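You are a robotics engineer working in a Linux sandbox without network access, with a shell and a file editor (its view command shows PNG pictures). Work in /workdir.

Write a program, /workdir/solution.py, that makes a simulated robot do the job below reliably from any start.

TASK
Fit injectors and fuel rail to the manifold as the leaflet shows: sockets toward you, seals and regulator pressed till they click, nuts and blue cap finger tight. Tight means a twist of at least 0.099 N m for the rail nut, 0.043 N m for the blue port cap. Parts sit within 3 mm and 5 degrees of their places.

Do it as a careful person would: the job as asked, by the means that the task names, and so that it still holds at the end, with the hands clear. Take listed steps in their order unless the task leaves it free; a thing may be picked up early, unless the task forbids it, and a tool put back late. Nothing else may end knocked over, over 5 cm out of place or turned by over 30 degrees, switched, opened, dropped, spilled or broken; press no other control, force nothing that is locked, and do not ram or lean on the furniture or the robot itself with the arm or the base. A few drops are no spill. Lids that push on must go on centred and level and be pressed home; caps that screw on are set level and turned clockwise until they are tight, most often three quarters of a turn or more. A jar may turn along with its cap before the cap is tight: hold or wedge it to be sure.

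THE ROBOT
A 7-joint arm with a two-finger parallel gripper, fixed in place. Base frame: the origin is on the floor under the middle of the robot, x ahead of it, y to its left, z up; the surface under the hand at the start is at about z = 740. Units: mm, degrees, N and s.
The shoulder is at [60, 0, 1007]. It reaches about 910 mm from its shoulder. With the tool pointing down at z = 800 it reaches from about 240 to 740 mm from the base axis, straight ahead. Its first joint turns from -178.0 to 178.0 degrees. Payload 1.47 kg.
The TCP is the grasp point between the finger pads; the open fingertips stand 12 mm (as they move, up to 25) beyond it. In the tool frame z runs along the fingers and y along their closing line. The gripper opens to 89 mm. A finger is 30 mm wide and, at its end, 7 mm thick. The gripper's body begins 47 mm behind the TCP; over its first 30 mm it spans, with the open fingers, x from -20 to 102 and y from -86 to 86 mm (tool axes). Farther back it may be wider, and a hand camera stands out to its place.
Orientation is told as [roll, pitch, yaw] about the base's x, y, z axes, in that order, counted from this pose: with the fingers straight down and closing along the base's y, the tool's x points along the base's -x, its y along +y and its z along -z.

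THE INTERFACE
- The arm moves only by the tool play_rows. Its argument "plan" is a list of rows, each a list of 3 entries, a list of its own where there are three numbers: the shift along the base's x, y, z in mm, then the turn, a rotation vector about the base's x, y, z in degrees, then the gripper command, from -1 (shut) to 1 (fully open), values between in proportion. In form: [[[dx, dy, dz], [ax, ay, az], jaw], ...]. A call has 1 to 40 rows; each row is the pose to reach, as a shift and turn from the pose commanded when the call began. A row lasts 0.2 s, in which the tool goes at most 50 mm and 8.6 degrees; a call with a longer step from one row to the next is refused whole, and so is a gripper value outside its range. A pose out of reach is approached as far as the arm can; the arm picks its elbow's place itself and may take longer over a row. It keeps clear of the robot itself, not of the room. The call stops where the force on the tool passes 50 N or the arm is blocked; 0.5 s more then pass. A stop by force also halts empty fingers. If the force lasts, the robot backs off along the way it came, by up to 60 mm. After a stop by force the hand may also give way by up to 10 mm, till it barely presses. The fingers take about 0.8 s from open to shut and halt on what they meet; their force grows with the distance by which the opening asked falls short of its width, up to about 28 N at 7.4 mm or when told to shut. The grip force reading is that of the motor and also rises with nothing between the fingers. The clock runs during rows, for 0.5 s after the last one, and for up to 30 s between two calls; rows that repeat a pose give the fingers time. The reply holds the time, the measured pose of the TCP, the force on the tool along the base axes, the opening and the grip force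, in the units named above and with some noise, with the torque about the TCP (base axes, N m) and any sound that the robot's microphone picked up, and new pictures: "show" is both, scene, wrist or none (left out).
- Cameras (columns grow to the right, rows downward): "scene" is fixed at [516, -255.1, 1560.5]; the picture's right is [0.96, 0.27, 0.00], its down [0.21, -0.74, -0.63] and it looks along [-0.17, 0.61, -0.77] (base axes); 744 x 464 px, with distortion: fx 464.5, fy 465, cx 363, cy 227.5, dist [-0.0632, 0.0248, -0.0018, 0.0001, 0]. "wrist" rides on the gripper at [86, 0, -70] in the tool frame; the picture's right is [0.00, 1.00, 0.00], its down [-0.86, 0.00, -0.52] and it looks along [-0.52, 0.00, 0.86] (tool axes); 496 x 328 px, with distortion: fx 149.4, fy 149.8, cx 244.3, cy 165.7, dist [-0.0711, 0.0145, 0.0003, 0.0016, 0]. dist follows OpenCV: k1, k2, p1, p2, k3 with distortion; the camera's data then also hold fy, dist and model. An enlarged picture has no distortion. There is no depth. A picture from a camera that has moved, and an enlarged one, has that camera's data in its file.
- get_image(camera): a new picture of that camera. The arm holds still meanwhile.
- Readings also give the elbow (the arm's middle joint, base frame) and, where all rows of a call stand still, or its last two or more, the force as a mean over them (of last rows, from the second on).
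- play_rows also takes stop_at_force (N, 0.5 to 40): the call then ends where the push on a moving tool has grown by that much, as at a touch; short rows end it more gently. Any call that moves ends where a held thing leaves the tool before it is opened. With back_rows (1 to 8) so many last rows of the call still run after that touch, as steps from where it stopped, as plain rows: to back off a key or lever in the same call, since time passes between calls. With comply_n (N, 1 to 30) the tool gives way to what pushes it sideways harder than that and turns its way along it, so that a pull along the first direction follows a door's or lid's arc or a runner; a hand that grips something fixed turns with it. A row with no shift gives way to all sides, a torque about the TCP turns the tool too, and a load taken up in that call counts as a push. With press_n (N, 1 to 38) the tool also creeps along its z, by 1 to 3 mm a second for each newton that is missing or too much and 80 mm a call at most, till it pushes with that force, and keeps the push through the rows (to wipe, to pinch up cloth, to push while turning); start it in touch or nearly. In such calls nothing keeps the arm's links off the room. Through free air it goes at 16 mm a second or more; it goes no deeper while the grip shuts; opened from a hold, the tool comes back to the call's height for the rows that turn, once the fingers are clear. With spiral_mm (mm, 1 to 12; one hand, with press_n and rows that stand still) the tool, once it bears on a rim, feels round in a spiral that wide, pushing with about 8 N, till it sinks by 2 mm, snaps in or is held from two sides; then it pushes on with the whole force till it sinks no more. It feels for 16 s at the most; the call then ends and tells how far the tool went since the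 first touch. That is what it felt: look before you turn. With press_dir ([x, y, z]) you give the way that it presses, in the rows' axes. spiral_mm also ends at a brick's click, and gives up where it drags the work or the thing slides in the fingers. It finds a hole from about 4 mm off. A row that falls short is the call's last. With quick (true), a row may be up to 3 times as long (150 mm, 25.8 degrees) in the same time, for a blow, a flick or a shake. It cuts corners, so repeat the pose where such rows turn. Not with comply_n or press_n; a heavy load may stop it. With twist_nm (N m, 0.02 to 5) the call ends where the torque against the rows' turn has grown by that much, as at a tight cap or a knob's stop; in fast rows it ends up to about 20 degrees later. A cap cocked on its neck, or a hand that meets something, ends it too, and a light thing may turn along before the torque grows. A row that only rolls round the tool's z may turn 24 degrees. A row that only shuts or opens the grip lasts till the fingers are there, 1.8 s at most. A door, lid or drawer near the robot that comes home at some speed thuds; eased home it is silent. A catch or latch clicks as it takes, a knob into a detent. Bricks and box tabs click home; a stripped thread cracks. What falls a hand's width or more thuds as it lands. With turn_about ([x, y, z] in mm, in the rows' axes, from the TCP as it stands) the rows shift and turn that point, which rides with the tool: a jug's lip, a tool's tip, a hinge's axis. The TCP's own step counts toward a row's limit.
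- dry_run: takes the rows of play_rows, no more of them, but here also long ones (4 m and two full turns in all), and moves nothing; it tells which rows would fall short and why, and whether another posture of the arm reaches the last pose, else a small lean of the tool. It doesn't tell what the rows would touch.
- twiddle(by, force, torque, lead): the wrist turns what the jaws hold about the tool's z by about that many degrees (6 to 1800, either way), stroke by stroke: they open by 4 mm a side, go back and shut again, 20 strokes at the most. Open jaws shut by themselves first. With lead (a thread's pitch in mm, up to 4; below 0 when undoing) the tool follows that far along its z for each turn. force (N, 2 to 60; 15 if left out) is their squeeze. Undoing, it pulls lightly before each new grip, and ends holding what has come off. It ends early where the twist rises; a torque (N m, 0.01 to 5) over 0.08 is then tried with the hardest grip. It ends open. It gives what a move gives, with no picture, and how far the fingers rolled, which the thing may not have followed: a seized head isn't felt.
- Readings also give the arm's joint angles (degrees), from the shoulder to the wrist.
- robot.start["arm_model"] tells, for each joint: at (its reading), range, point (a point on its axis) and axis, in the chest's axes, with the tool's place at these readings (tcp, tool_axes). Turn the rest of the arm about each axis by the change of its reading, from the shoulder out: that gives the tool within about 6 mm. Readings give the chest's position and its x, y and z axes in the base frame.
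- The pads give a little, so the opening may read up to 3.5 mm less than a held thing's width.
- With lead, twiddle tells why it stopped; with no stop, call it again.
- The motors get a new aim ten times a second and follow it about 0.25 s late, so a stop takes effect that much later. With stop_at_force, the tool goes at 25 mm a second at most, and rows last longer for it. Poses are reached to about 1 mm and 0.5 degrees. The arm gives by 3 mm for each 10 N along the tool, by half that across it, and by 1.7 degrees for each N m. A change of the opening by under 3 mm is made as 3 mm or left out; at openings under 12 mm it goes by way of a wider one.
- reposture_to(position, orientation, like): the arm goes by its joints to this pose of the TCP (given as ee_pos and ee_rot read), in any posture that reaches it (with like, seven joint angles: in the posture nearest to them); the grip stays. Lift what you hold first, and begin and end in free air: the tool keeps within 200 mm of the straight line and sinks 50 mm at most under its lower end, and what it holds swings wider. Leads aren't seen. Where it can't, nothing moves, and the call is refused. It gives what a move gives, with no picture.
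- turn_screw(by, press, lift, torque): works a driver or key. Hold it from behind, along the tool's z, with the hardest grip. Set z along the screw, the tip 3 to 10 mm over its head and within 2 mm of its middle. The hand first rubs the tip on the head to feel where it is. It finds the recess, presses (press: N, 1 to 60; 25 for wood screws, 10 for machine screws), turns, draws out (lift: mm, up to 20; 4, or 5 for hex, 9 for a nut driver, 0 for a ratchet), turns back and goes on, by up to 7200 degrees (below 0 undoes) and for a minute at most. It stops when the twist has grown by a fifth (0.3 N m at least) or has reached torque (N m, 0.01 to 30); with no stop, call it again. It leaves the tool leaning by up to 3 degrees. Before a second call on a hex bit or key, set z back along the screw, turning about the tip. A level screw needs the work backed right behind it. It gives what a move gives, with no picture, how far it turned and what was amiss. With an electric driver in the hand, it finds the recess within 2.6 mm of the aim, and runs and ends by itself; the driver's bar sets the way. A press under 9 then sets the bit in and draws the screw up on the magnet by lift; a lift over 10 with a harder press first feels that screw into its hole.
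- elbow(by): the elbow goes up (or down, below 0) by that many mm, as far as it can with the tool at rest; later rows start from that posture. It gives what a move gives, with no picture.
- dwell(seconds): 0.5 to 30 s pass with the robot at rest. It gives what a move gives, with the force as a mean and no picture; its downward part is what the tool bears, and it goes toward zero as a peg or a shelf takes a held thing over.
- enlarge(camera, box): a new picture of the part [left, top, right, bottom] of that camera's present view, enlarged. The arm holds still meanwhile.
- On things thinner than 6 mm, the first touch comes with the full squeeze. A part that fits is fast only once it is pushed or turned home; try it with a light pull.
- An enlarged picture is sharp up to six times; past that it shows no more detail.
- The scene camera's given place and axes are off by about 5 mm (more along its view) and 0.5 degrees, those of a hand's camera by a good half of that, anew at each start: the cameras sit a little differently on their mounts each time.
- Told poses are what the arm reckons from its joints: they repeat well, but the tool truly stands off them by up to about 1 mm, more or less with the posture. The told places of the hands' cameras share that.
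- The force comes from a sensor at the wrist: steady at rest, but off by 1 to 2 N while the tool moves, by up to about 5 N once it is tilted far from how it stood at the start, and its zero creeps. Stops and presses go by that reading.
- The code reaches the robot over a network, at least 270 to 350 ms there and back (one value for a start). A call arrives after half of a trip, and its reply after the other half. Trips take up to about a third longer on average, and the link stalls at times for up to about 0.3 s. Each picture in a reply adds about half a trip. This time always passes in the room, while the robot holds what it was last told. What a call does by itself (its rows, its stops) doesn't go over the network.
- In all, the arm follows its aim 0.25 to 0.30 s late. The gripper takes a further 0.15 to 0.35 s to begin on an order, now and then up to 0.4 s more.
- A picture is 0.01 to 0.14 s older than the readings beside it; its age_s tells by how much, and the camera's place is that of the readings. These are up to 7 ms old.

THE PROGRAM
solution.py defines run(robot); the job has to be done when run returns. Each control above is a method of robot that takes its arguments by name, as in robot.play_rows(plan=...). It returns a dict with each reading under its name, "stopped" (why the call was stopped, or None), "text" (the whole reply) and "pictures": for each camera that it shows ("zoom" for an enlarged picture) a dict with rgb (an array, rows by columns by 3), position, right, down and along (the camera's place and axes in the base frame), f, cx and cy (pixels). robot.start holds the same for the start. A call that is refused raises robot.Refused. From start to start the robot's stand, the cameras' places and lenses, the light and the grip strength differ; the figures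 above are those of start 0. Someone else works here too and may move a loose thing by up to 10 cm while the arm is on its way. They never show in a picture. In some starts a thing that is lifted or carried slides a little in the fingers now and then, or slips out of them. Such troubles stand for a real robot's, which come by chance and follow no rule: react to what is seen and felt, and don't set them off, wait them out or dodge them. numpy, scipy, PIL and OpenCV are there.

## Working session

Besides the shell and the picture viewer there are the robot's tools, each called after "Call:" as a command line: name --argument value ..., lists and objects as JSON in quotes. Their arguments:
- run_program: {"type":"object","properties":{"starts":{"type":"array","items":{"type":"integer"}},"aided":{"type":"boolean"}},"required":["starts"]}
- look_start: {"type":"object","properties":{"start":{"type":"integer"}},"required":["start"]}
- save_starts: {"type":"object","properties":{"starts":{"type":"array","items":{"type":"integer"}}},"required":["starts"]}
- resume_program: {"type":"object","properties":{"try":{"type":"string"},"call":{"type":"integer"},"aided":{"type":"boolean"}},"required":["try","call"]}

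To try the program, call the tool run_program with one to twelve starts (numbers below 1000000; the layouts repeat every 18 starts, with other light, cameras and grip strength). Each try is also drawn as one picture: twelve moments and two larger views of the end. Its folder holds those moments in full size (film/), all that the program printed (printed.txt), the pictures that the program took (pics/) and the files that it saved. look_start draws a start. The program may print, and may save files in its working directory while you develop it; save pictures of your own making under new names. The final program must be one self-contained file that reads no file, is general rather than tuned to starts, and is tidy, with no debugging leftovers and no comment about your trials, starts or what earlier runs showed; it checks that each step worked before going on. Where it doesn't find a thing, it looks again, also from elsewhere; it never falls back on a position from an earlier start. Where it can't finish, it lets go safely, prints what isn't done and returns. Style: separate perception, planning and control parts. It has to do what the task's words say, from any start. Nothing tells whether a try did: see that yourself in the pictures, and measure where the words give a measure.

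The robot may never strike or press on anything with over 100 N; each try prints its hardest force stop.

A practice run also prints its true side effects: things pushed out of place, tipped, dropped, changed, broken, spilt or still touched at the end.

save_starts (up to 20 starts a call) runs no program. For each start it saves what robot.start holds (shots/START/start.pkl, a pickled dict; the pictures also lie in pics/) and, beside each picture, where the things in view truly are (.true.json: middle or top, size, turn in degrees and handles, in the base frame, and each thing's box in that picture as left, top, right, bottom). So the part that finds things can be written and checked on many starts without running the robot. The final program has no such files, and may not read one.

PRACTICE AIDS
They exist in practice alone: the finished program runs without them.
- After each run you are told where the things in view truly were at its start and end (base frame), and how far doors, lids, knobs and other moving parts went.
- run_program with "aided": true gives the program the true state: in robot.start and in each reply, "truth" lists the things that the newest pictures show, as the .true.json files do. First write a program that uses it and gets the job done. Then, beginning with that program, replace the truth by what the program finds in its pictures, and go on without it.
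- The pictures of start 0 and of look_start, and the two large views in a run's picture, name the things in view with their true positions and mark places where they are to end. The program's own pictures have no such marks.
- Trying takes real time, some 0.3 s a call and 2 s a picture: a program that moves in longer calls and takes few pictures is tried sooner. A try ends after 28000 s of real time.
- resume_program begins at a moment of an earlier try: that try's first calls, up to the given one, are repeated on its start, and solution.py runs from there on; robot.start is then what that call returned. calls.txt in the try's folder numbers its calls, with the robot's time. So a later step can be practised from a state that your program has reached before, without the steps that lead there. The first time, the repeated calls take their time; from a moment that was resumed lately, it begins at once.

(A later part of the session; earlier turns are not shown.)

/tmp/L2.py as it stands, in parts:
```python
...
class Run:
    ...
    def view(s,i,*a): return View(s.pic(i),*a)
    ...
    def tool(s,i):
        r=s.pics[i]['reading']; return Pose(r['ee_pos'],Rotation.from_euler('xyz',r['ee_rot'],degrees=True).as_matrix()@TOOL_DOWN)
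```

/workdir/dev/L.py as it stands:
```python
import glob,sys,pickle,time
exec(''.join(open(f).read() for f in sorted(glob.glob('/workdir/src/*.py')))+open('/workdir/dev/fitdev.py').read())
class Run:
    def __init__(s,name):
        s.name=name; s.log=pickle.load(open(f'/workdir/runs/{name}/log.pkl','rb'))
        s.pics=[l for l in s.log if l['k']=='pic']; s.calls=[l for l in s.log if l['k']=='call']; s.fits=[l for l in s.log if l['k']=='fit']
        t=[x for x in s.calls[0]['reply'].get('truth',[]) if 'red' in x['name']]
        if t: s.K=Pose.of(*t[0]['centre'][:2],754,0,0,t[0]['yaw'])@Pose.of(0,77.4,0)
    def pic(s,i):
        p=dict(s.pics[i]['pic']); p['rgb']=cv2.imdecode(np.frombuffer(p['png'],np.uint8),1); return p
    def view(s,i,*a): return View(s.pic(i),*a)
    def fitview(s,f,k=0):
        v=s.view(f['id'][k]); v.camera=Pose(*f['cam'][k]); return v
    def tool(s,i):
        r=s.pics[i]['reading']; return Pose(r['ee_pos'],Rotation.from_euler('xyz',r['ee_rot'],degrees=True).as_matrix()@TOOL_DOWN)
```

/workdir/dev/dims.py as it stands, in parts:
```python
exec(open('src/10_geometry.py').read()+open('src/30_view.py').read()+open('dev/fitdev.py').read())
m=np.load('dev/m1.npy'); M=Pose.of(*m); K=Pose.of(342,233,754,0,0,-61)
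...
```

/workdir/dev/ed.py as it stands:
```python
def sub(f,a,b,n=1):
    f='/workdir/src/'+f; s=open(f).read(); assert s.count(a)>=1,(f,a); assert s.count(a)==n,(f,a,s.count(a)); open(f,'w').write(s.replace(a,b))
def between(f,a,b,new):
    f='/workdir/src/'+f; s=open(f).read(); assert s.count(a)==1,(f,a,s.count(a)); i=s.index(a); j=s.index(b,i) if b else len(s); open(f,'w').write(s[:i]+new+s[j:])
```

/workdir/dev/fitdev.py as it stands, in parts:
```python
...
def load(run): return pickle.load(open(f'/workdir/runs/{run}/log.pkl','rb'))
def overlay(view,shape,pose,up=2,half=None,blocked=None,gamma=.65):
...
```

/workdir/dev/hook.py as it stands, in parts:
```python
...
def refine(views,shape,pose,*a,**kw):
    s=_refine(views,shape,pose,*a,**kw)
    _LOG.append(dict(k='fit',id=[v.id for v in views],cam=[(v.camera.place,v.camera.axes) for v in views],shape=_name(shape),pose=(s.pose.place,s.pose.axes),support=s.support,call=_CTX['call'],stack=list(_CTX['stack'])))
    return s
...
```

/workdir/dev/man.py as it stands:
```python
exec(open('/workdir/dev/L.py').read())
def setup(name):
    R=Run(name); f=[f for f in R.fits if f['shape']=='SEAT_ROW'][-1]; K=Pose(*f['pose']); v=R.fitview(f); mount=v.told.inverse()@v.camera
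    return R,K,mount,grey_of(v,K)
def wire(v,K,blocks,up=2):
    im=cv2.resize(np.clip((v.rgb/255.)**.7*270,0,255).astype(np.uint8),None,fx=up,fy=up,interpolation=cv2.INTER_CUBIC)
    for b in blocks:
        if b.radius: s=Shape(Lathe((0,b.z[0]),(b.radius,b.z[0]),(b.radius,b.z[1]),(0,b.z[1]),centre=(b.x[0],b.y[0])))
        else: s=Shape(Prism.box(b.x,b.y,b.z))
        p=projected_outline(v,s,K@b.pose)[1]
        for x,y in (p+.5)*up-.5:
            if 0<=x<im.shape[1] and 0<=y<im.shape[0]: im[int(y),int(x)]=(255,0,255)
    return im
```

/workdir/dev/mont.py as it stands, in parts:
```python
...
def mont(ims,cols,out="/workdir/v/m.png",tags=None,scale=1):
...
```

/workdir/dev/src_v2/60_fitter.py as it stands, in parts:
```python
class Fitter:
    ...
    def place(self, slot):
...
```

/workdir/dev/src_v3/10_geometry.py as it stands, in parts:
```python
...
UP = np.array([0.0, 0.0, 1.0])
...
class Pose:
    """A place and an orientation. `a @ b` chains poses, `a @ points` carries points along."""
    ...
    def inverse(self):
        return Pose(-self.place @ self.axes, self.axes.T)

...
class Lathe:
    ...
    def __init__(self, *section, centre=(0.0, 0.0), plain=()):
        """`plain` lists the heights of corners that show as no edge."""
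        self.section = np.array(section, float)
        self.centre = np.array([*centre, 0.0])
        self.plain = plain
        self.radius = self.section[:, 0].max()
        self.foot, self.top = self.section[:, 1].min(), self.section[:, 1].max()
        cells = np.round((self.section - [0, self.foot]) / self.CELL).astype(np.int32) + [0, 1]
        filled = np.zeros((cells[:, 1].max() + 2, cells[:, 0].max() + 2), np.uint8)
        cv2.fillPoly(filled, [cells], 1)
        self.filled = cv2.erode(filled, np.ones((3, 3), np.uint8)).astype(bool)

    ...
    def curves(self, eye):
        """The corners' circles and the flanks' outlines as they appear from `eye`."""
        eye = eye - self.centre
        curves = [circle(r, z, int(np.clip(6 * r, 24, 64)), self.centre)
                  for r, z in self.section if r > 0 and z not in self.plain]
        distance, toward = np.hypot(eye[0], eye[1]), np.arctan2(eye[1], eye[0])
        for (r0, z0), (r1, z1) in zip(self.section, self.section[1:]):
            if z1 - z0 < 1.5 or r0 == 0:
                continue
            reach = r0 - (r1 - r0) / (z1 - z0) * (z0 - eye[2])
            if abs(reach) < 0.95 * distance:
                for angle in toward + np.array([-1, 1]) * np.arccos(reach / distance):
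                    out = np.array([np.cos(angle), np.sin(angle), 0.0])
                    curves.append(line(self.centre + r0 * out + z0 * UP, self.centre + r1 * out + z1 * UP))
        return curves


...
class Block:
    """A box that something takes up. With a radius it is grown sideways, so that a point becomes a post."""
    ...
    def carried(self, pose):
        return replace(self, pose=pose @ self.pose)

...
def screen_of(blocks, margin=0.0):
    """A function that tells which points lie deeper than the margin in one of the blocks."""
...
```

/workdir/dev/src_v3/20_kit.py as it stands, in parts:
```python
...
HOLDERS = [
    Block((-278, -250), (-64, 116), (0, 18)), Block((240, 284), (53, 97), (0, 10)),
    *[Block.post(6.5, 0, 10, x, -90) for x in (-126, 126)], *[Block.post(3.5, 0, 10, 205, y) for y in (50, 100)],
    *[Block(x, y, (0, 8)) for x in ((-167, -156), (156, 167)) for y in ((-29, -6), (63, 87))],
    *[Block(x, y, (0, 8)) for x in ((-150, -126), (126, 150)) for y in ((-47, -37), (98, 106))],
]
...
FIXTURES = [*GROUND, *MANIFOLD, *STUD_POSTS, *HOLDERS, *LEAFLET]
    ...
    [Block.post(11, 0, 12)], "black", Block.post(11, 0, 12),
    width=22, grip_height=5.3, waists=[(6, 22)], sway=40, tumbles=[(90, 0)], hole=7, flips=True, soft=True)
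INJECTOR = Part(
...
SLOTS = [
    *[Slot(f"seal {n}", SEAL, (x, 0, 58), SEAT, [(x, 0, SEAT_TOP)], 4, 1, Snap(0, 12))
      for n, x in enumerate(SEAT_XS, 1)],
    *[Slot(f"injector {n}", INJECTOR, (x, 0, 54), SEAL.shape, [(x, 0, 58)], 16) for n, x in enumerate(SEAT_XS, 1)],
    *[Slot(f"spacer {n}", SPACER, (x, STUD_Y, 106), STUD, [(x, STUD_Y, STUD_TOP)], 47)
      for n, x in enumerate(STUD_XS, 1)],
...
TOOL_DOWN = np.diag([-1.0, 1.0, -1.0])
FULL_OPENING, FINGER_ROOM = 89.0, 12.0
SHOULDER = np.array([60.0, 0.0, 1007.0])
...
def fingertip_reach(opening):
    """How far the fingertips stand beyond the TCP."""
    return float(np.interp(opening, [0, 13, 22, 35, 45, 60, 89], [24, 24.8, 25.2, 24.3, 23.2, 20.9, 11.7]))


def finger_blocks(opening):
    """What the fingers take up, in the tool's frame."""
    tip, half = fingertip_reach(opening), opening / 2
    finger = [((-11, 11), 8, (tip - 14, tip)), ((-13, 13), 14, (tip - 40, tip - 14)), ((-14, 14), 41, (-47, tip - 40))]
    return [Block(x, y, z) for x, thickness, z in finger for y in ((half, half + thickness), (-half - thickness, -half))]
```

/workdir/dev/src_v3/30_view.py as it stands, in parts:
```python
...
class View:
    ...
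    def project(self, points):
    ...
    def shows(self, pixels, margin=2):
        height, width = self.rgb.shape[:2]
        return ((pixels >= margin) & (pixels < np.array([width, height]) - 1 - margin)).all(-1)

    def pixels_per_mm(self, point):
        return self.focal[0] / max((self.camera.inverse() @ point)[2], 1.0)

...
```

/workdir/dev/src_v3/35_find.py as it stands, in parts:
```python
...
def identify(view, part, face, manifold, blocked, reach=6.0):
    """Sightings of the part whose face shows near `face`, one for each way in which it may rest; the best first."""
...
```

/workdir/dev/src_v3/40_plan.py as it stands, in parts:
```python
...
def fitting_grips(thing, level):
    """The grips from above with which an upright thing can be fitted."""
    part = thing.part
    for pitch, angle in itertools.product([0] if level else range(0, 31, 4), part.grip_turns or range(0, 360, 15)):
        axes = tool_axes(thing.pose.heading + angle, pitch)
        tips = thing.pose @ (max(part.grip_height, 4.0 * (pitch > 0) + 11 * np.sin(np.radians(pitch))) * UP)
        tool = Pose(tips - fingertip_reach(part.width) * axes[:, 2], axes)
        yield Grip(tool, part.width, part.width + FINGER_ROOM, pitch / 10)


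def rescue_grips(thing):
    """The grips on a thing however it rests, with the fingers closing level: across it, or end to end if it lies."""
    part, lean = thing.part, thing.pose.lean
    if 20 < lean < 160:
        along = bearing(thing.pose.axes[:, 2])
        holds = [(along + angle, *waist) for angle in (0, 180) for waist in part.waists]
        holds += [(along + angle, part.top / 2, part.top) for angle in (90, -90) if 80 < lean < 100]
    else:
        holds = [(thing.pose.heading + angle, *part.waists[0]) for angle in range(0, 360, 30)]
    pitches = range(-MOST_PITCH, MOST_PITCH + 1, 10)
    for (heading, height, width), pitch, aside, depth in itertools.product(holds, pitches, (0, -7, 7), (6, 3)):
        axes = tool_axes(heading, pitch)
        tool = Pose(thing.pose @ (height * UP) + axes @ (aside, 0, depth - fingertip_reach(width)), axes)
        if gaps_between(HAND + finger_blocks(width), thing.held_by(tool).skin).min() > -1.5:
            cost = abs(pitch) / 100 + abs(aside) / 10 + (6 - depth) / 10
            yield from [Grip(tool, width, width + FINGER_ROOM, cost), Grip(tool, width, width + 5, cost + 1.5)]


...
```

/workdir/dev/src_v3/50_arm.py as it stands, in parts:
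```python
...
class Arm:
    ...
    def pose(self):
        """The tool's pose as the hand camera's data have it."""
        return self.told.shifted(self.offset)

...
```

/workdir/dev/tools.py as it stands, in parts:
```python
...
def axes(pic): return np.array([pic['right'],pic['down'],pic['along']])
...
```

```bash
cd /workdir; for n in 7 9; do echo "== $n"; grep -n "DROPPED" runs/023_start$n/trace.txt | head -3; awk '/DROPPED/{c++} c>=1' runs/023_start$n/trace.txt | grep -v "examine\|measure_slot\|empty_hand\|note_loss" | sed 's/inj\[[^]]*\]//g; s/\(spa\|rai\|nut\|reg\|blu\)\[[^]]*\]//g; s/  */ /g' | cut -c1-170 | tail -22 | head -14; done
```

```text
== 7
10:[52 190s]   DROPPED seal P[-206.64  -51.21  110.94]h165.0l180.0
34:[109 400s]   DROPPED seal P[-143.47   -1.25  157.76]h151.6l180.0
[152 738s] survey () -> None sea[-207 50 6] sea[-207 99 6] sea[-237 13 6] l90
[160 786s] track_down (seaP[-236.58 12.3 -0.71]h0.0l0.0,G(p0,w22/34)) -> None 
[162 795s] grasp (seaP[-236.58 12.3 -0.71]h0.0l0.0,G(p0,w22/34),P[-236.58 12.3 -0.71]h0.0l0.0) RAISED Mishap the fingers met something over the seal
[162 795s] pick_up (seal 2) RAISED Mishap the fingers met something over the seal
[169 870s] survey () -> None sea[-206 50 6] sea[-208 99 6] sea[-237 13 6] l90
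[177 917s] track_down (seaP[-236.69 12.59 -0.43]h0.0l0.0,G(p8,w22/34)) -> None 
[179 926s] grasp (seaP[-236.69 12.59 -0.43]h0.0l0.0,G(p8,w22/34),P[-236.69 12.59 -0.43]h0.0l0.0) RAISED Mishap the fingers met something over the seal
[179 926s] pick_up (seal 2) RAISED Mishap the fingers met something over the seal
[186 1001s] survey () -> None sea[-207 50 6] sea[-207 100 6] sea[-237 13 6] l90
[194 1048s] track_down (seaP[-236.75 12.48 0.19]h0.0l0.0,G(p24,w22/34)) -> None 
[196 1057s] grasp (seaP[-236.75 12.48 0.19]h0.0l0.0,G(p24,w22/34),P[-236.75 12.48 0.19]h0.0l0.0) RAISED Mishap the fingers met something over the seal
[196 1057s] pick_up (seal 2) RAISED Mishap the fingers met something over the seal
[203 1132s] survey () -> None sea[-207 50 6] sea[-208 99 6] sea[-238 13 6] l90
[212 1179s] track_down (seaP[-236.55 12.37 -0.3 ]h0.0l0.0,G(p0,w22/34)) -> None 
== 9
34:[131 337s]   DROPPED seal P[-153.92   39.88  154.94]h157.5l180.0
[174 674s] survey () -> None sea[-207 100 6] l90 sea[-238 30 6]
[182 722s] track_down (seaP[-236.65 29.57 0.44]h-0.0l0.0,G(p0,w22/34)) -> None 
[184 730s] grasp (seaP[-236.65 29.57 0.44]h-0.0l0.0,G(p0,w22/34),P[-236.65 29.57 0.44]h-0.0l0.0) RAISED Mishap the fingers met something over the seal
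[184 730s] pick_up (seal 3) RAISED Mishap the fingers met something over the seal
[191 805s] survey () -> None sea[-206 100 6] sea[-238 30 6] l90 
[199 852s] track_down (seaP[-237.08 29.64 0. ]h-0.0l0.0,G(p8,w22/34)) -> None 
[201 862s] grasp (seaP[-237.08 29.64 0. ]h-0.0l0.0,G(p8,w22/34),P[-237.08 29.64 0. ]h-0.0l0.0) RAISED Mishap the fingers met something over the seal
[201 862s] pick_up (seal 3) RAISED Mishap the fingers met something over the seal
[208 936s] survey () -> None sea[-207 100 6] l90 sea[-238 30 6]
[216 983s] track_down (seaP[-236.84 29.63 -0.43]h-0.0l0.0,G(p24,w22/34)) -> None 
[218 992s] grasp (seaP[-236.84 29.63 -0.43]h-0.0l0.0,G(p24,w22/34),P[-236.84 29.63 -0.43]h-0.0l0.0) RAISED Mishap the fingers met something over the seal
[218 992s] pick_up (seal 3) RAISED Mishap the fingers met something over the seal
[225 1067s] survey () -> None sea[-207 100 6] l90 sea[-238 30 6] 
[233 1115s] track_down (seaP[-236.73 29.84 0.29]h-0.0l0.0,G(p0,w22/34)) -> None 
```

```bash
cd /workdir && grep -v "measure_slot\|empty_hand\|note_loss" runs/023_start8/trace.txt | sed 's/  */ /g' | cut -c1-170 | tail -12 | head -6; echo; awk '/DROPPED/{c++} c>=1' runs/023_start2/trace.txt | grep -v "measure_slot\|empty_hand\|note_loss" | sed 's/inj\[[^]]*\]//g; s/\(spa\|rai\|nut\|reg\|blu\)\[[^]]*\]//g; s/  */ /g' | cut -c1-190 | grep -n "" | grep -i "DROPPED\|RAISED\|seal 4\|survey" | head -24
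```

```text
[515 1775s] survey () -> None rai[ 0 -91 23] reg[262 75 24] nut[207 0 6] nut[-25 -7 46]l90 blu[258 -15 8]
[527 1817s] examine (raiP[ -0.23 -90.93 0. ]h0.1l0.0,ndarray) -> raiP[ -0.15 -90.99 -0.06]h0.0l0.0 
[527 1817s] track_down (raiP[ -0.15 -90.99 -0.06]h0.0l0.0,None) -> None 
[527 1817s] rescue (raiP[ -0.15 -90.99 -0.06]h0.0l0.0) RAISED Mishap the hand has no room to set the rail aside
[527 1817s] pick_up (rail) RAISED Mishap the hand has no room to set the rail aside
[534 1901s] survey () -> None rai[ 0 -91 23] reg[262 75 24] nut[206 0 6] blu[258 -15 8] nut[24 -9 50]l90

1:[155 398s] DROPPED seal P[-155.18 83.2 143.31]h168.4l179.9
2:[155 398s] lower (P[125.41 -0.27 58.6 ]h-75.0l0.0,3) RAISED Mishap a move was stopped: dev drop
3:[155 398s] set_in (seal 4) RAISED Mishap a move was stopped: dev drop
5:[163 472s] survey () -> None l90 sea[-208 111 11]l90
16:[193 576s] pick_up (seal 4) -> None 
19:[200 589s] set_in (seal 4) -> None 
22:[210 605s] inspect (seal 4) -> None 
23:[225 632s] press_home (seal 4) RAISED Mishap seal 4 does not click
24:[232 705s] survey () -> None sea[125 0 65] l90
35:[262 806s] pick_up (seal 4) -> None 
38:[269 819s] set_in (seal 4) -> None 
40:[275 828s] inspect (seal 4) -> None 
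41:[290 856s] press_home (seal 4) RAISED Mishap seal 4 does not click
42:[297 929s] survey () -> None sea[125 0 65] l90
45:[306 987s] grasp (seaP[125.68 0.67 58.77]h0.0l0.0,G(p10,w22/34),P[254.74 -88.45 1.96]h-30.0l5.0) RAISED Mishap the fingers missed the seal
46:[306 987s] rescue (seaP[125.68 0.67 58.77]h0.0l0.0) RAISED Mishap the fingers missed the seal
47:[313 1060s] survey () -> None l90 sea[19 27 55]l90
51:[329 1120s] track_down (seaP[25.18 26.92 55. ]h179.0l90.0,None) RAISED Mishap the seal is not where it was seen
52:[329 1120s] pick_up (seal 4) RAISED Mishap the seal is not where it was seen
53:[344 1302s] survey () -> None l90 l90 sea[ 391 -446 -3]l90 
57:[360 1386s] track_down (seaP[ 385.49 -446.51 -3. ]h8.5l90.0,None) RAISED Mishap the seal is not where it was seen
58:[360 1386s] pick_up (seal 4) RAISED Mishap the seal is not where it was seen
59:[375 1560s] survey () -> None l90 l90 sea[ 174 -449 -3]l90
62:[388 1638s] grasp (seaP[ 191.08 -455.77 -2.7 ]h16.0l90.8,G(p-10,w22/34),P[208.58 -85.54 16.78]h120.0l151.8) RAISED Mishap the fingers missed the seal
```

```bash
cd /workdir && cat > dev/ex.py <<'E'
# ex.py RUN call part : re-run the close look that ended at this call and show the candidates
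exec(open('/workdir/dev/man.py').read())
ims=[];tags=[]
for a in sys.argv[1:]:
    run,call,pn,x,y,z=a.split(','); part=[s.part for s in SLOTS if s.part.name.startswith(pn)][0]
    R,K,mount,grey=setup(run); blocked=screen_of([b.carried(K) for b in FIXTURES],1.5)
    ids=[i for i,l in enumerate(R.pics) if l['call']<=int(call)][-2:]; vs=[R.view(i,mount,grey) for i in ids]
    ss=identify(vs[0],part,K@Pose((float(x),float(y),float(z))),K,blocked,10)
    for s in ss[:2]:
        tilt=3*(1<s.pose.lean<179); f=refine(vs,part.shape,s.pose,(3,3,2,tilt,tilt,5*bool(part.grip_turns)),blocked)
        print(a,ids,'l%.0f one view %.2f %.0f | two %.2f %.0f'%(s.pose.lean,s.support,s.evidence,f.support,f.evidence),(K.inverse()@f.pose@(part.top/2*UP)).round(1))
        for v in vs: ims.append(overlay(v,part.shape,f.pose,up=2,blocked=blocked)[160:500,300:700]); tags.append(f'{run[-6:]} l{f.pose.lean:.0f}')
mont(ims,4,tags=tags)
E
python dev/ex.py 023_start7,160,seal,-237,13,16 023_start9,182,seal,-238,30,16
python - <<'E'
import pickle
L=pickle.load(open('/workdir/runs/023_start2/log.pkl','rb')); last=None
for l in L:
    if l['k']=='call' and 150<l['call']<310:
        r=l['reply']
        if 'truth' in r:
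            s=[(x['centre'],x.get('tilt')) for x in r['truth'] if 'seal' in x['name'] and not(x['centre'][2]>810 and x['centre'][1]>200)]
            if s!=last and s: print(l['call'],l['stack'][-2:],s); last=s
        if 210<l['call']<226: print('   ',l['call'],l['name'],r.get('ee_pos'),r.get('mean force',r.get('ft_force')),(r.get('stopped') or '')[:30])
E
```

```text
023_start7,160,seal,-237,13,16 [59, 60] l0 one view 0.61 99 | two 0.56 190 [-236.6   12.3    5.3]
023_start7,160,seal,-237,13,16 [59, 60] l90 one view 0.23 -9 | two 0.25 -12 [-243.3   13.    10.2]
023_start9,182,seal,-238,30,16 [58, 59] l0 one view 0.82 164 | two 0.79 342 [-236.7   29.6    6.4]
023_start9,182,seal,-238,30,16 [58, 59] l90 one view 0.18 -18 | two 0.20 -27 [-238.8   31.     9.2]
151 ['pick_up', 'grasp'] [([498.0, 501.0, 760.0], 0)]
153 ['pick_up', 'grasp'] [([498.0, 501.0, 781.0], 0)]
154 ['set_in', 'lower'] [([506.0, 508.0, 765.0], 90)]
155 ['set_in', 'lower'] [([507.0, 507.0, 765.0], 90)]
175 ['rescue', 'grasp'] [([508.0, 507.0, 765.0], 90)]
176 ['rescue', 'grasp'] [([508.0, 507.0, 784.0], 90)]
177 ['put_down', 'lower'] [([558.0, 5.0, 798.0], 147)]
179 ['put_down', 'lower'] [([556.0, 6.0, 786.0], 147)]
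180 ['put_down', 'lower'] [([556.0, 6.0, 764.0], 147)]
181 ['put_down', 'lower'] [([561.0, 5.0, 760.0], 180)]
182 ['put_down', 'lower'] [([562.0, 6.0, 760.0], 180)]
183 ['put_down', 'lower'] [([561.0, 6.0, 760.0], 180)]
192 ['pick_up', 'grasp'] [([561.0, 5.0, 760.0], 180)]
193 ['pick_up', 'grasp'] [([561.0, 5.0, 780.0], 180)]
194 ['set_in', 'lower'] [([572.0, 161.0, 838.0], 180)]
195 ['lower', 'still_holds'] [([572.0, 161.0, 839.0], 180)]
196 ['set_in', 'lower'] [([571.0, 161.0, 826.0], 180)]
197 ['set_in', 'lower'] [([571.0, 161.0, 818.0], 180)]
    211 play_rows [571.7, 159.9, 931.5] [0.32, 0.14, -0.01] 
    212 play_rows [572.3, 159.9, 854.9] [0.3, 0.1, -0.1] 
    213 play_rows [572.3, 160.0, 847.9] [0.0, -0.1, 0.5] stopped in row 9: the force on
    214 play_rows [572.5, 160.0, 847.8] [-2.95, -0.94, 6.59] 
    215 play_rows [572.6, 160.0, 847.8] [-3.72, -1.52, 11.23] 
    216 play_rows [572.6, 160.0, 847.7] [-4.11, -0.84, 15.39] 
    217 play_rows [572.5, 159.9, 847.7] [-3.44, -1.32, 20.42] 
    218 play_rows [572.4, 159.9, 847.6] [-4.18, -1.89, 24.68] 
219 ['press_home'] [([572.0, 161.0, 818.0], 180)]
    219 play_rows [572.3, 159.9, 847.6] [-3.9, -1.36, 29.83] 
    220 play_rows [572.2, 159.9, 847.6] [-4.13, -1.8, 34.19] 
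    221 play_rows [572.2, 159.8, 847.5] [-4.96, -1.43, 39.92] 
    222 play_rows [572.1, 159.8, 847.5] [-4.0, -1.87, 43.39] 
    223 play_rows [572.0, 159.7, 847.5] [-3.79, -1.07, 45.59] 
    224 play_rows [572.5, 160.0, 847.9] [1.6, -0.1, 2.2] 
    225 play_rows [572.0, 159.8, 856.7] [0.2, 0.1, -0.3] 
240 ['rescue', 'grasp'] [([572.0, 162.0, 818.0], 180)]
241 ['rescue', 'grasp'] [([573.0, 162.0, 836.0], 180)]
242 ['put_down', 'lower'] [([557.0, 4.0, 792.0], 180)]
244 ['put_down', 'lower'] [([557.0, 6.0, 782.0], 180)]
245 ['put_down', 'lower'] [([557.0, 5.0, 760.0], 180)]
246 ['put_down', 'lower'] [([558.0, 5.0, 760.0], 180)]
261 ['pick_up', 'grasp'] [([558.0, 6.0, 760.0], 180)]
262 ['pick_up', 'grasp'] [([558.0, 6.0, 780.0], 180)]
263 ['set_in', 'lower'] [([572.0, 161.0, 838.0], 180)]
265 ['set_in', 'lower'] [([571.0, 160.0, 825.0], 180)]
266 ['set_in', 'lower'] [([572.0, 161.0, 818.0], 180)]
```

View /workdir/v/m.png

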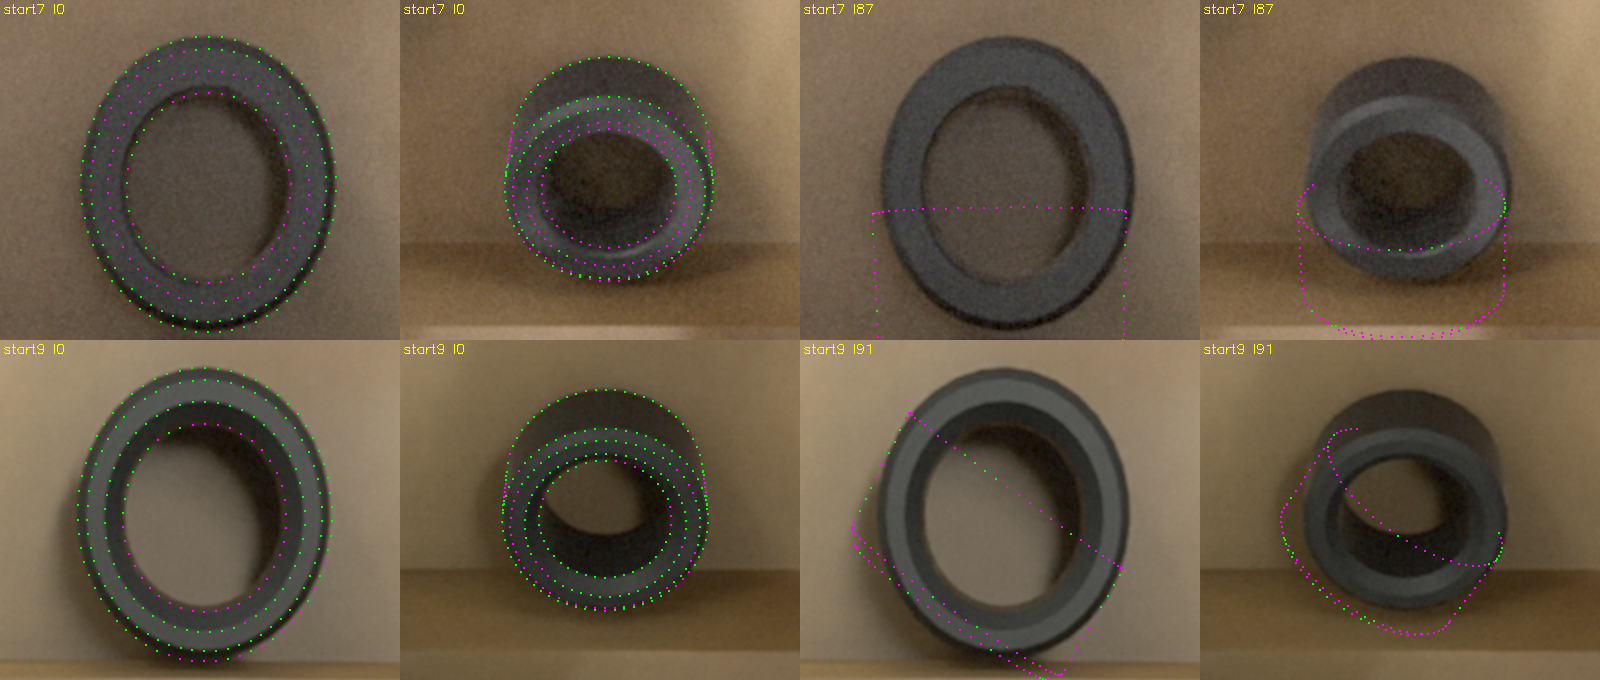

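```bash
cd /workdir; cat > /tmp/d.py <<'E'
exec(open('/workdir/dev/man.py').read())
for run in('023_start7','023_start9'):
    R,K,mount,grey=setup(run)
    for l in R.calls:
        r=l['reply']
        if l['stack'][-1:]==['grasp'] and r.get('stopped'):
            t=K.inverse()@Pose(r['ee_pos'],Rotation.from_euler('xyz',r['ee_rot'],degrees=True).as_matrix()@TOOL_DOWN); w=r['grip_width']
            print(run[-6:],l['call'],'tip',(t@(fingertip_reach(w)*UP)).round(1),'h%.0f p%.0f'%(t.heading,np.degrees(np.arcsin(t.axes[2,0]))),w,r['ft_force'],r['torque'])
R,K,mount,grey=setup('023_start9')
ims=[wire(R.view(i,mount,grey),K,HOLDERS[:1],1) for i in(58,59)]
v=R.view(1,mount,grey); ims.append(wire(v,R.tool(2) if 0 else Pose(R.calls[0]['reply']['ee_pos'],Rotation.from_euler('xyz',R.calls[0]['reply']['ee_rot'],degrees=True).as_matrix()@TOOL_DOWN),finger_blocks(88.8),1))
R2,K2,m2,g2=setup('022_start15'); ims.append(wire(R2.view(58,m2,g2),R2.tool(58),finger_blocks(R2.pics[58]['reading']['grip_width']),1))
ims=[cv2.resize(i,None,fx=1.6,fy=1.6) for i in ims]
mont(ims,2)
E
python /tmp/d.py
```

```text
start7 128 tip [-236.2   12.3   16.7] h180 p8 34.1 [0.0, -0.9, 1.2] [0.04, 0.05, 0.01]
start7 145 tip [-235.3   12.7   12.8] h180 p24 34.1 [0.3, -0.7, 0.3] [0.1, 0.0, -0.01]
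start7 162 tip [-236.7   11.5   18.7] h-0 p0 34.1 [0.1, -0.4, 0.6] [-0.01, -0.03, 0.0]
start7 179 tip [-236.3   11.7   17. ] h-180 p8 34.1 [-0.1, -0.4, 0.5] [-0.02, 0.0, 0.02]
start7 196 tip [-234.9   11.9   12.9] h-180 p24 34.1 [0.0, -0.6, 0.5] [0.03, 0.02, 0.03]
start7 214 tip [-236.    12.    18.9] h-0 p0 34.1 [0.1, -0.6, 0.6] [0.03, -0.01, 0.0]
start7 232 tip [-236.4   12.8   17.1] h-180 p8 34.1 [-0.1, -1.2, 0.7] [0.07, -0.01, 0.03]
start9 150 tip [-237.2   31.1   16.9] h-180 p8 34.0 [0.5, -0.2, 0.7] [-0.03, 0.08, 0.02]
start9 167 tip [-236.3   31.1   12.8] h180 p25 34.0 [0.4, 0.5, 0.6] [-0.11, 0.03, 0.04]
start9 184 tip [-237.4   30.6   18.8] h0 p0 34.0 [-0.2, -0.7, 1.2] [0.03, -0.01, 0.0]
start9 201 tip [-236.7   30.8   16.9] h180 p8 34.0 [-0.2, 0.1, 1.2] [-0.08, -0.03, 0.0]
start9 218 tip [-236.7   30.8   13.1] h-180 p24 34.0 [-0.3, -0.3, 1.3] [-0.06, -0.06, -0.01]
start9 235 tip [-237.1   30.5   18.8] h0 p0 34.0 [0.1, 0.0, 1.1] [-0.01, -0.02, -0.01]
start9 252 tip [-236.7   30.7   16.8] h-180 p8 34.0 [-0.3, -0.6, 1.4] [-0.02, -0.03, 0.0]
```

View /workdir/v/m.png

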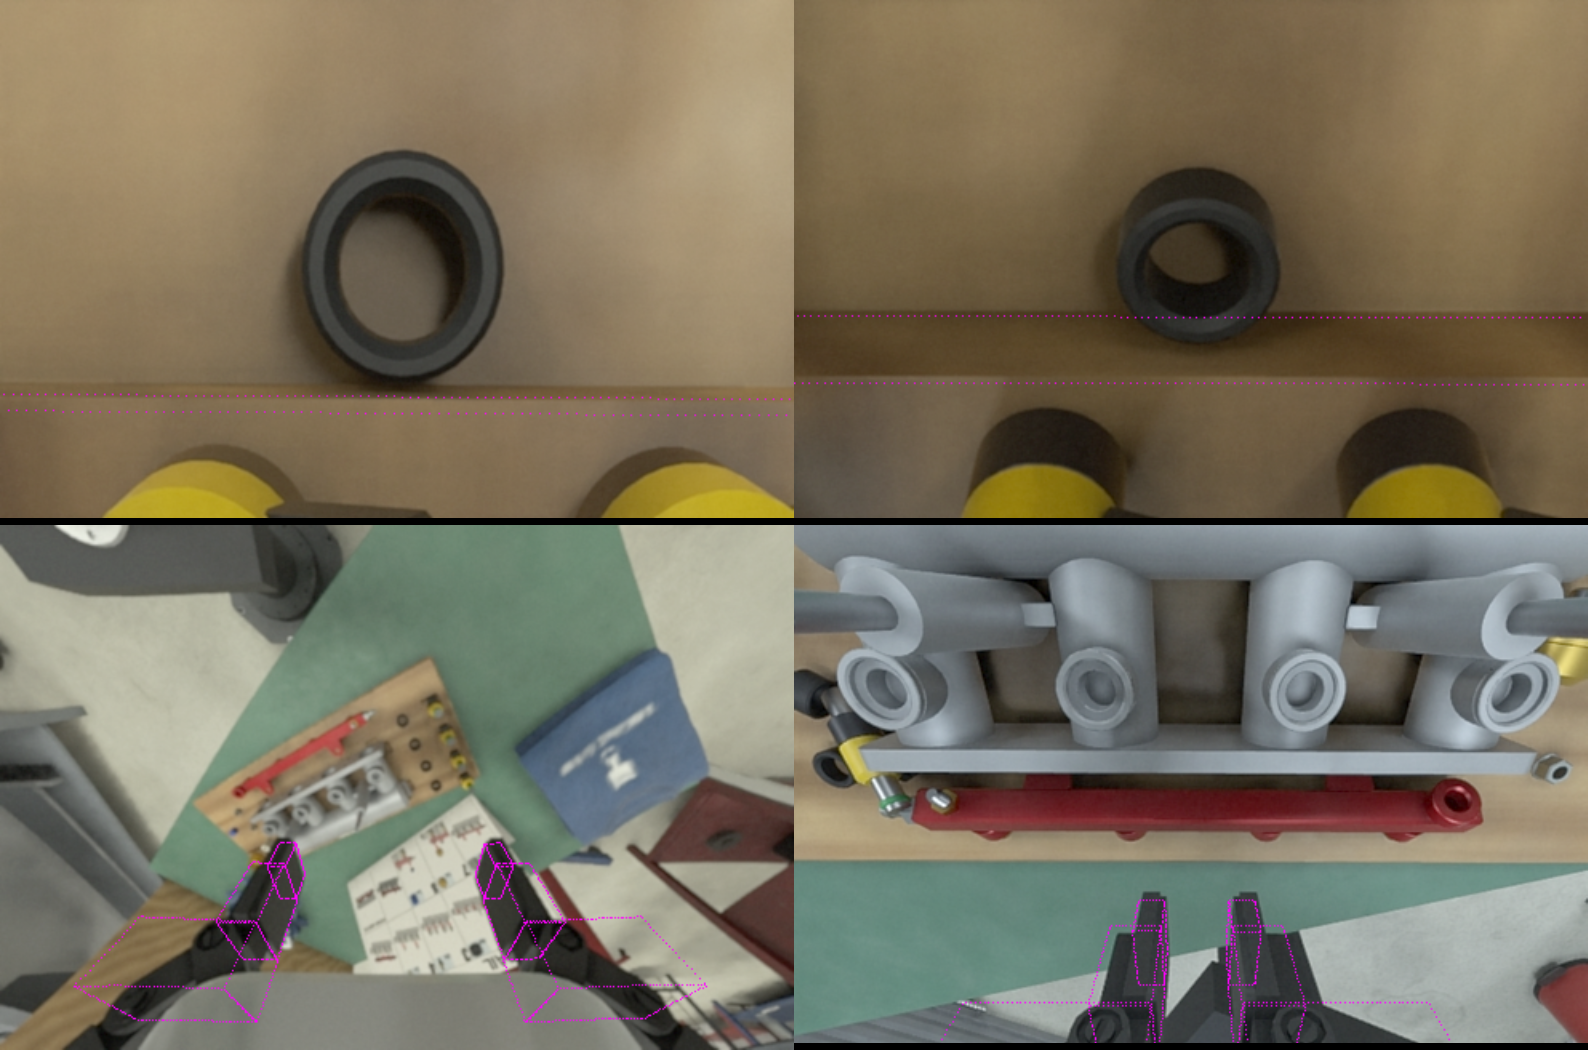

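```bash
cd /workdir && cat > /tmp/e.py <<'E'
exec(open('/workdir/dev/ed.py').read())
sub('20_kit.py','Block((-278, -250), (-64, 116), (0, 18))','Block((-279, -249), (-64, 116), (0, 18))')
between('20_kit.py','    finger = [((-11, 11)',None,'''    sections = [(7.5, (tip - 14, tip)), (14, (tip - 40, tip - 14)), (28, (tip - 55, tip - 40)), (41, (-47, tip - 55))]
    return [Block((-FINGER_HALF_WIDTH, FINGER_HALF_WIDTH), y, z) for thickness, z in sections
            for y in ((half, half + thickness), (-half - thickness, -half))]
''')
sub('20_kit.py','FULL_OPENING, FINGER_ROOM = 89.0, 12.0','FULL_OPENING, FINGER_ROOM, FINGER_HALF_WIDTH = 89.0, 12.0, 15.0')
sub('40_plan.py','(max(part.grip_height, 4.0 * (pitch > 0) + 11 * np.sin(np.radians(pitch))) * UP)','(max(part.grip_height, 3 + FINGER_HALF_WIDTH * np.sin(np.radians(pitch))) * UP)')
sub('40_plan.py','pitches, (0, -7, 7), (6, 3))','pitches, (0, -10, 10), (6, 3))')
sub('40_plan.py','abs(aside) / 10 +','abs(aside) / 15 +')
sub('10_geometry.py','"""`plain` lists the heights of corners that show as no edge."""','"""`plain` lists the heights of corners that show as no edge from above."""')
sub('10_geometry.py','if r > 0 and z not in self.plain]','if r > 0 and (z not in self.plain or eye[2] < z)]')
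sub('20_kit.py','tumbles=[(90, 0)], hole=7, flips=True, soft=True','tumbles=[(90, 0), (180, 0)], hole=7, soft=True')
E
python /tmp/e.py; cat > /tmp/d.py <<'E'
exec(open('/workdir/dev/man.py').read())
ims=[];tags=[]
for run in sorted(glob.glob('/workdir/runs/02[123]_*')):
    R=Run(run.split('/')[-1]); seen=set(); truth=None
    for l in R.log:
        if l['k']=='call' and 'truth' in l['reply']: truth=l['reply']['truth']
        if l['k']=='pic' and truth and l['pic']['f']>400 and l['pic'].get('dist') is None:
            for x in truth:
                if 'spacer' in x['name'] and x.get('tilt',0)>45:
                    v=R.view(l['pic']['id']); c=np.array(x['centre'],float); px=v.project(c[None])[0]; s=v.pixels_per_mm(c); key=(*x['centre'][:2],round(v.camera.place[0]/40))
                    if v.shows(px,50) and s>3 and key not in seen:
                        seen.add(key); ims.append(cv2.resize(cv2.getRectSubPix(v.rgb,(int(44*s),)*2,tuple(map(float,px))),(240,240),interpolation=cv2.INTER_CUBIC)); tags.append(f"{run[-10:].replace('start','')} t{x['tilt']}")
print(len(ims)); o=sorted(range(len(ims)),key=lambda i:'t180' not in tags[i])[:24]; mont([ims[i] for i in o],8,tags=[tags[i] for i in o])
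E
python /tmp/d.py
```

```text
28
```

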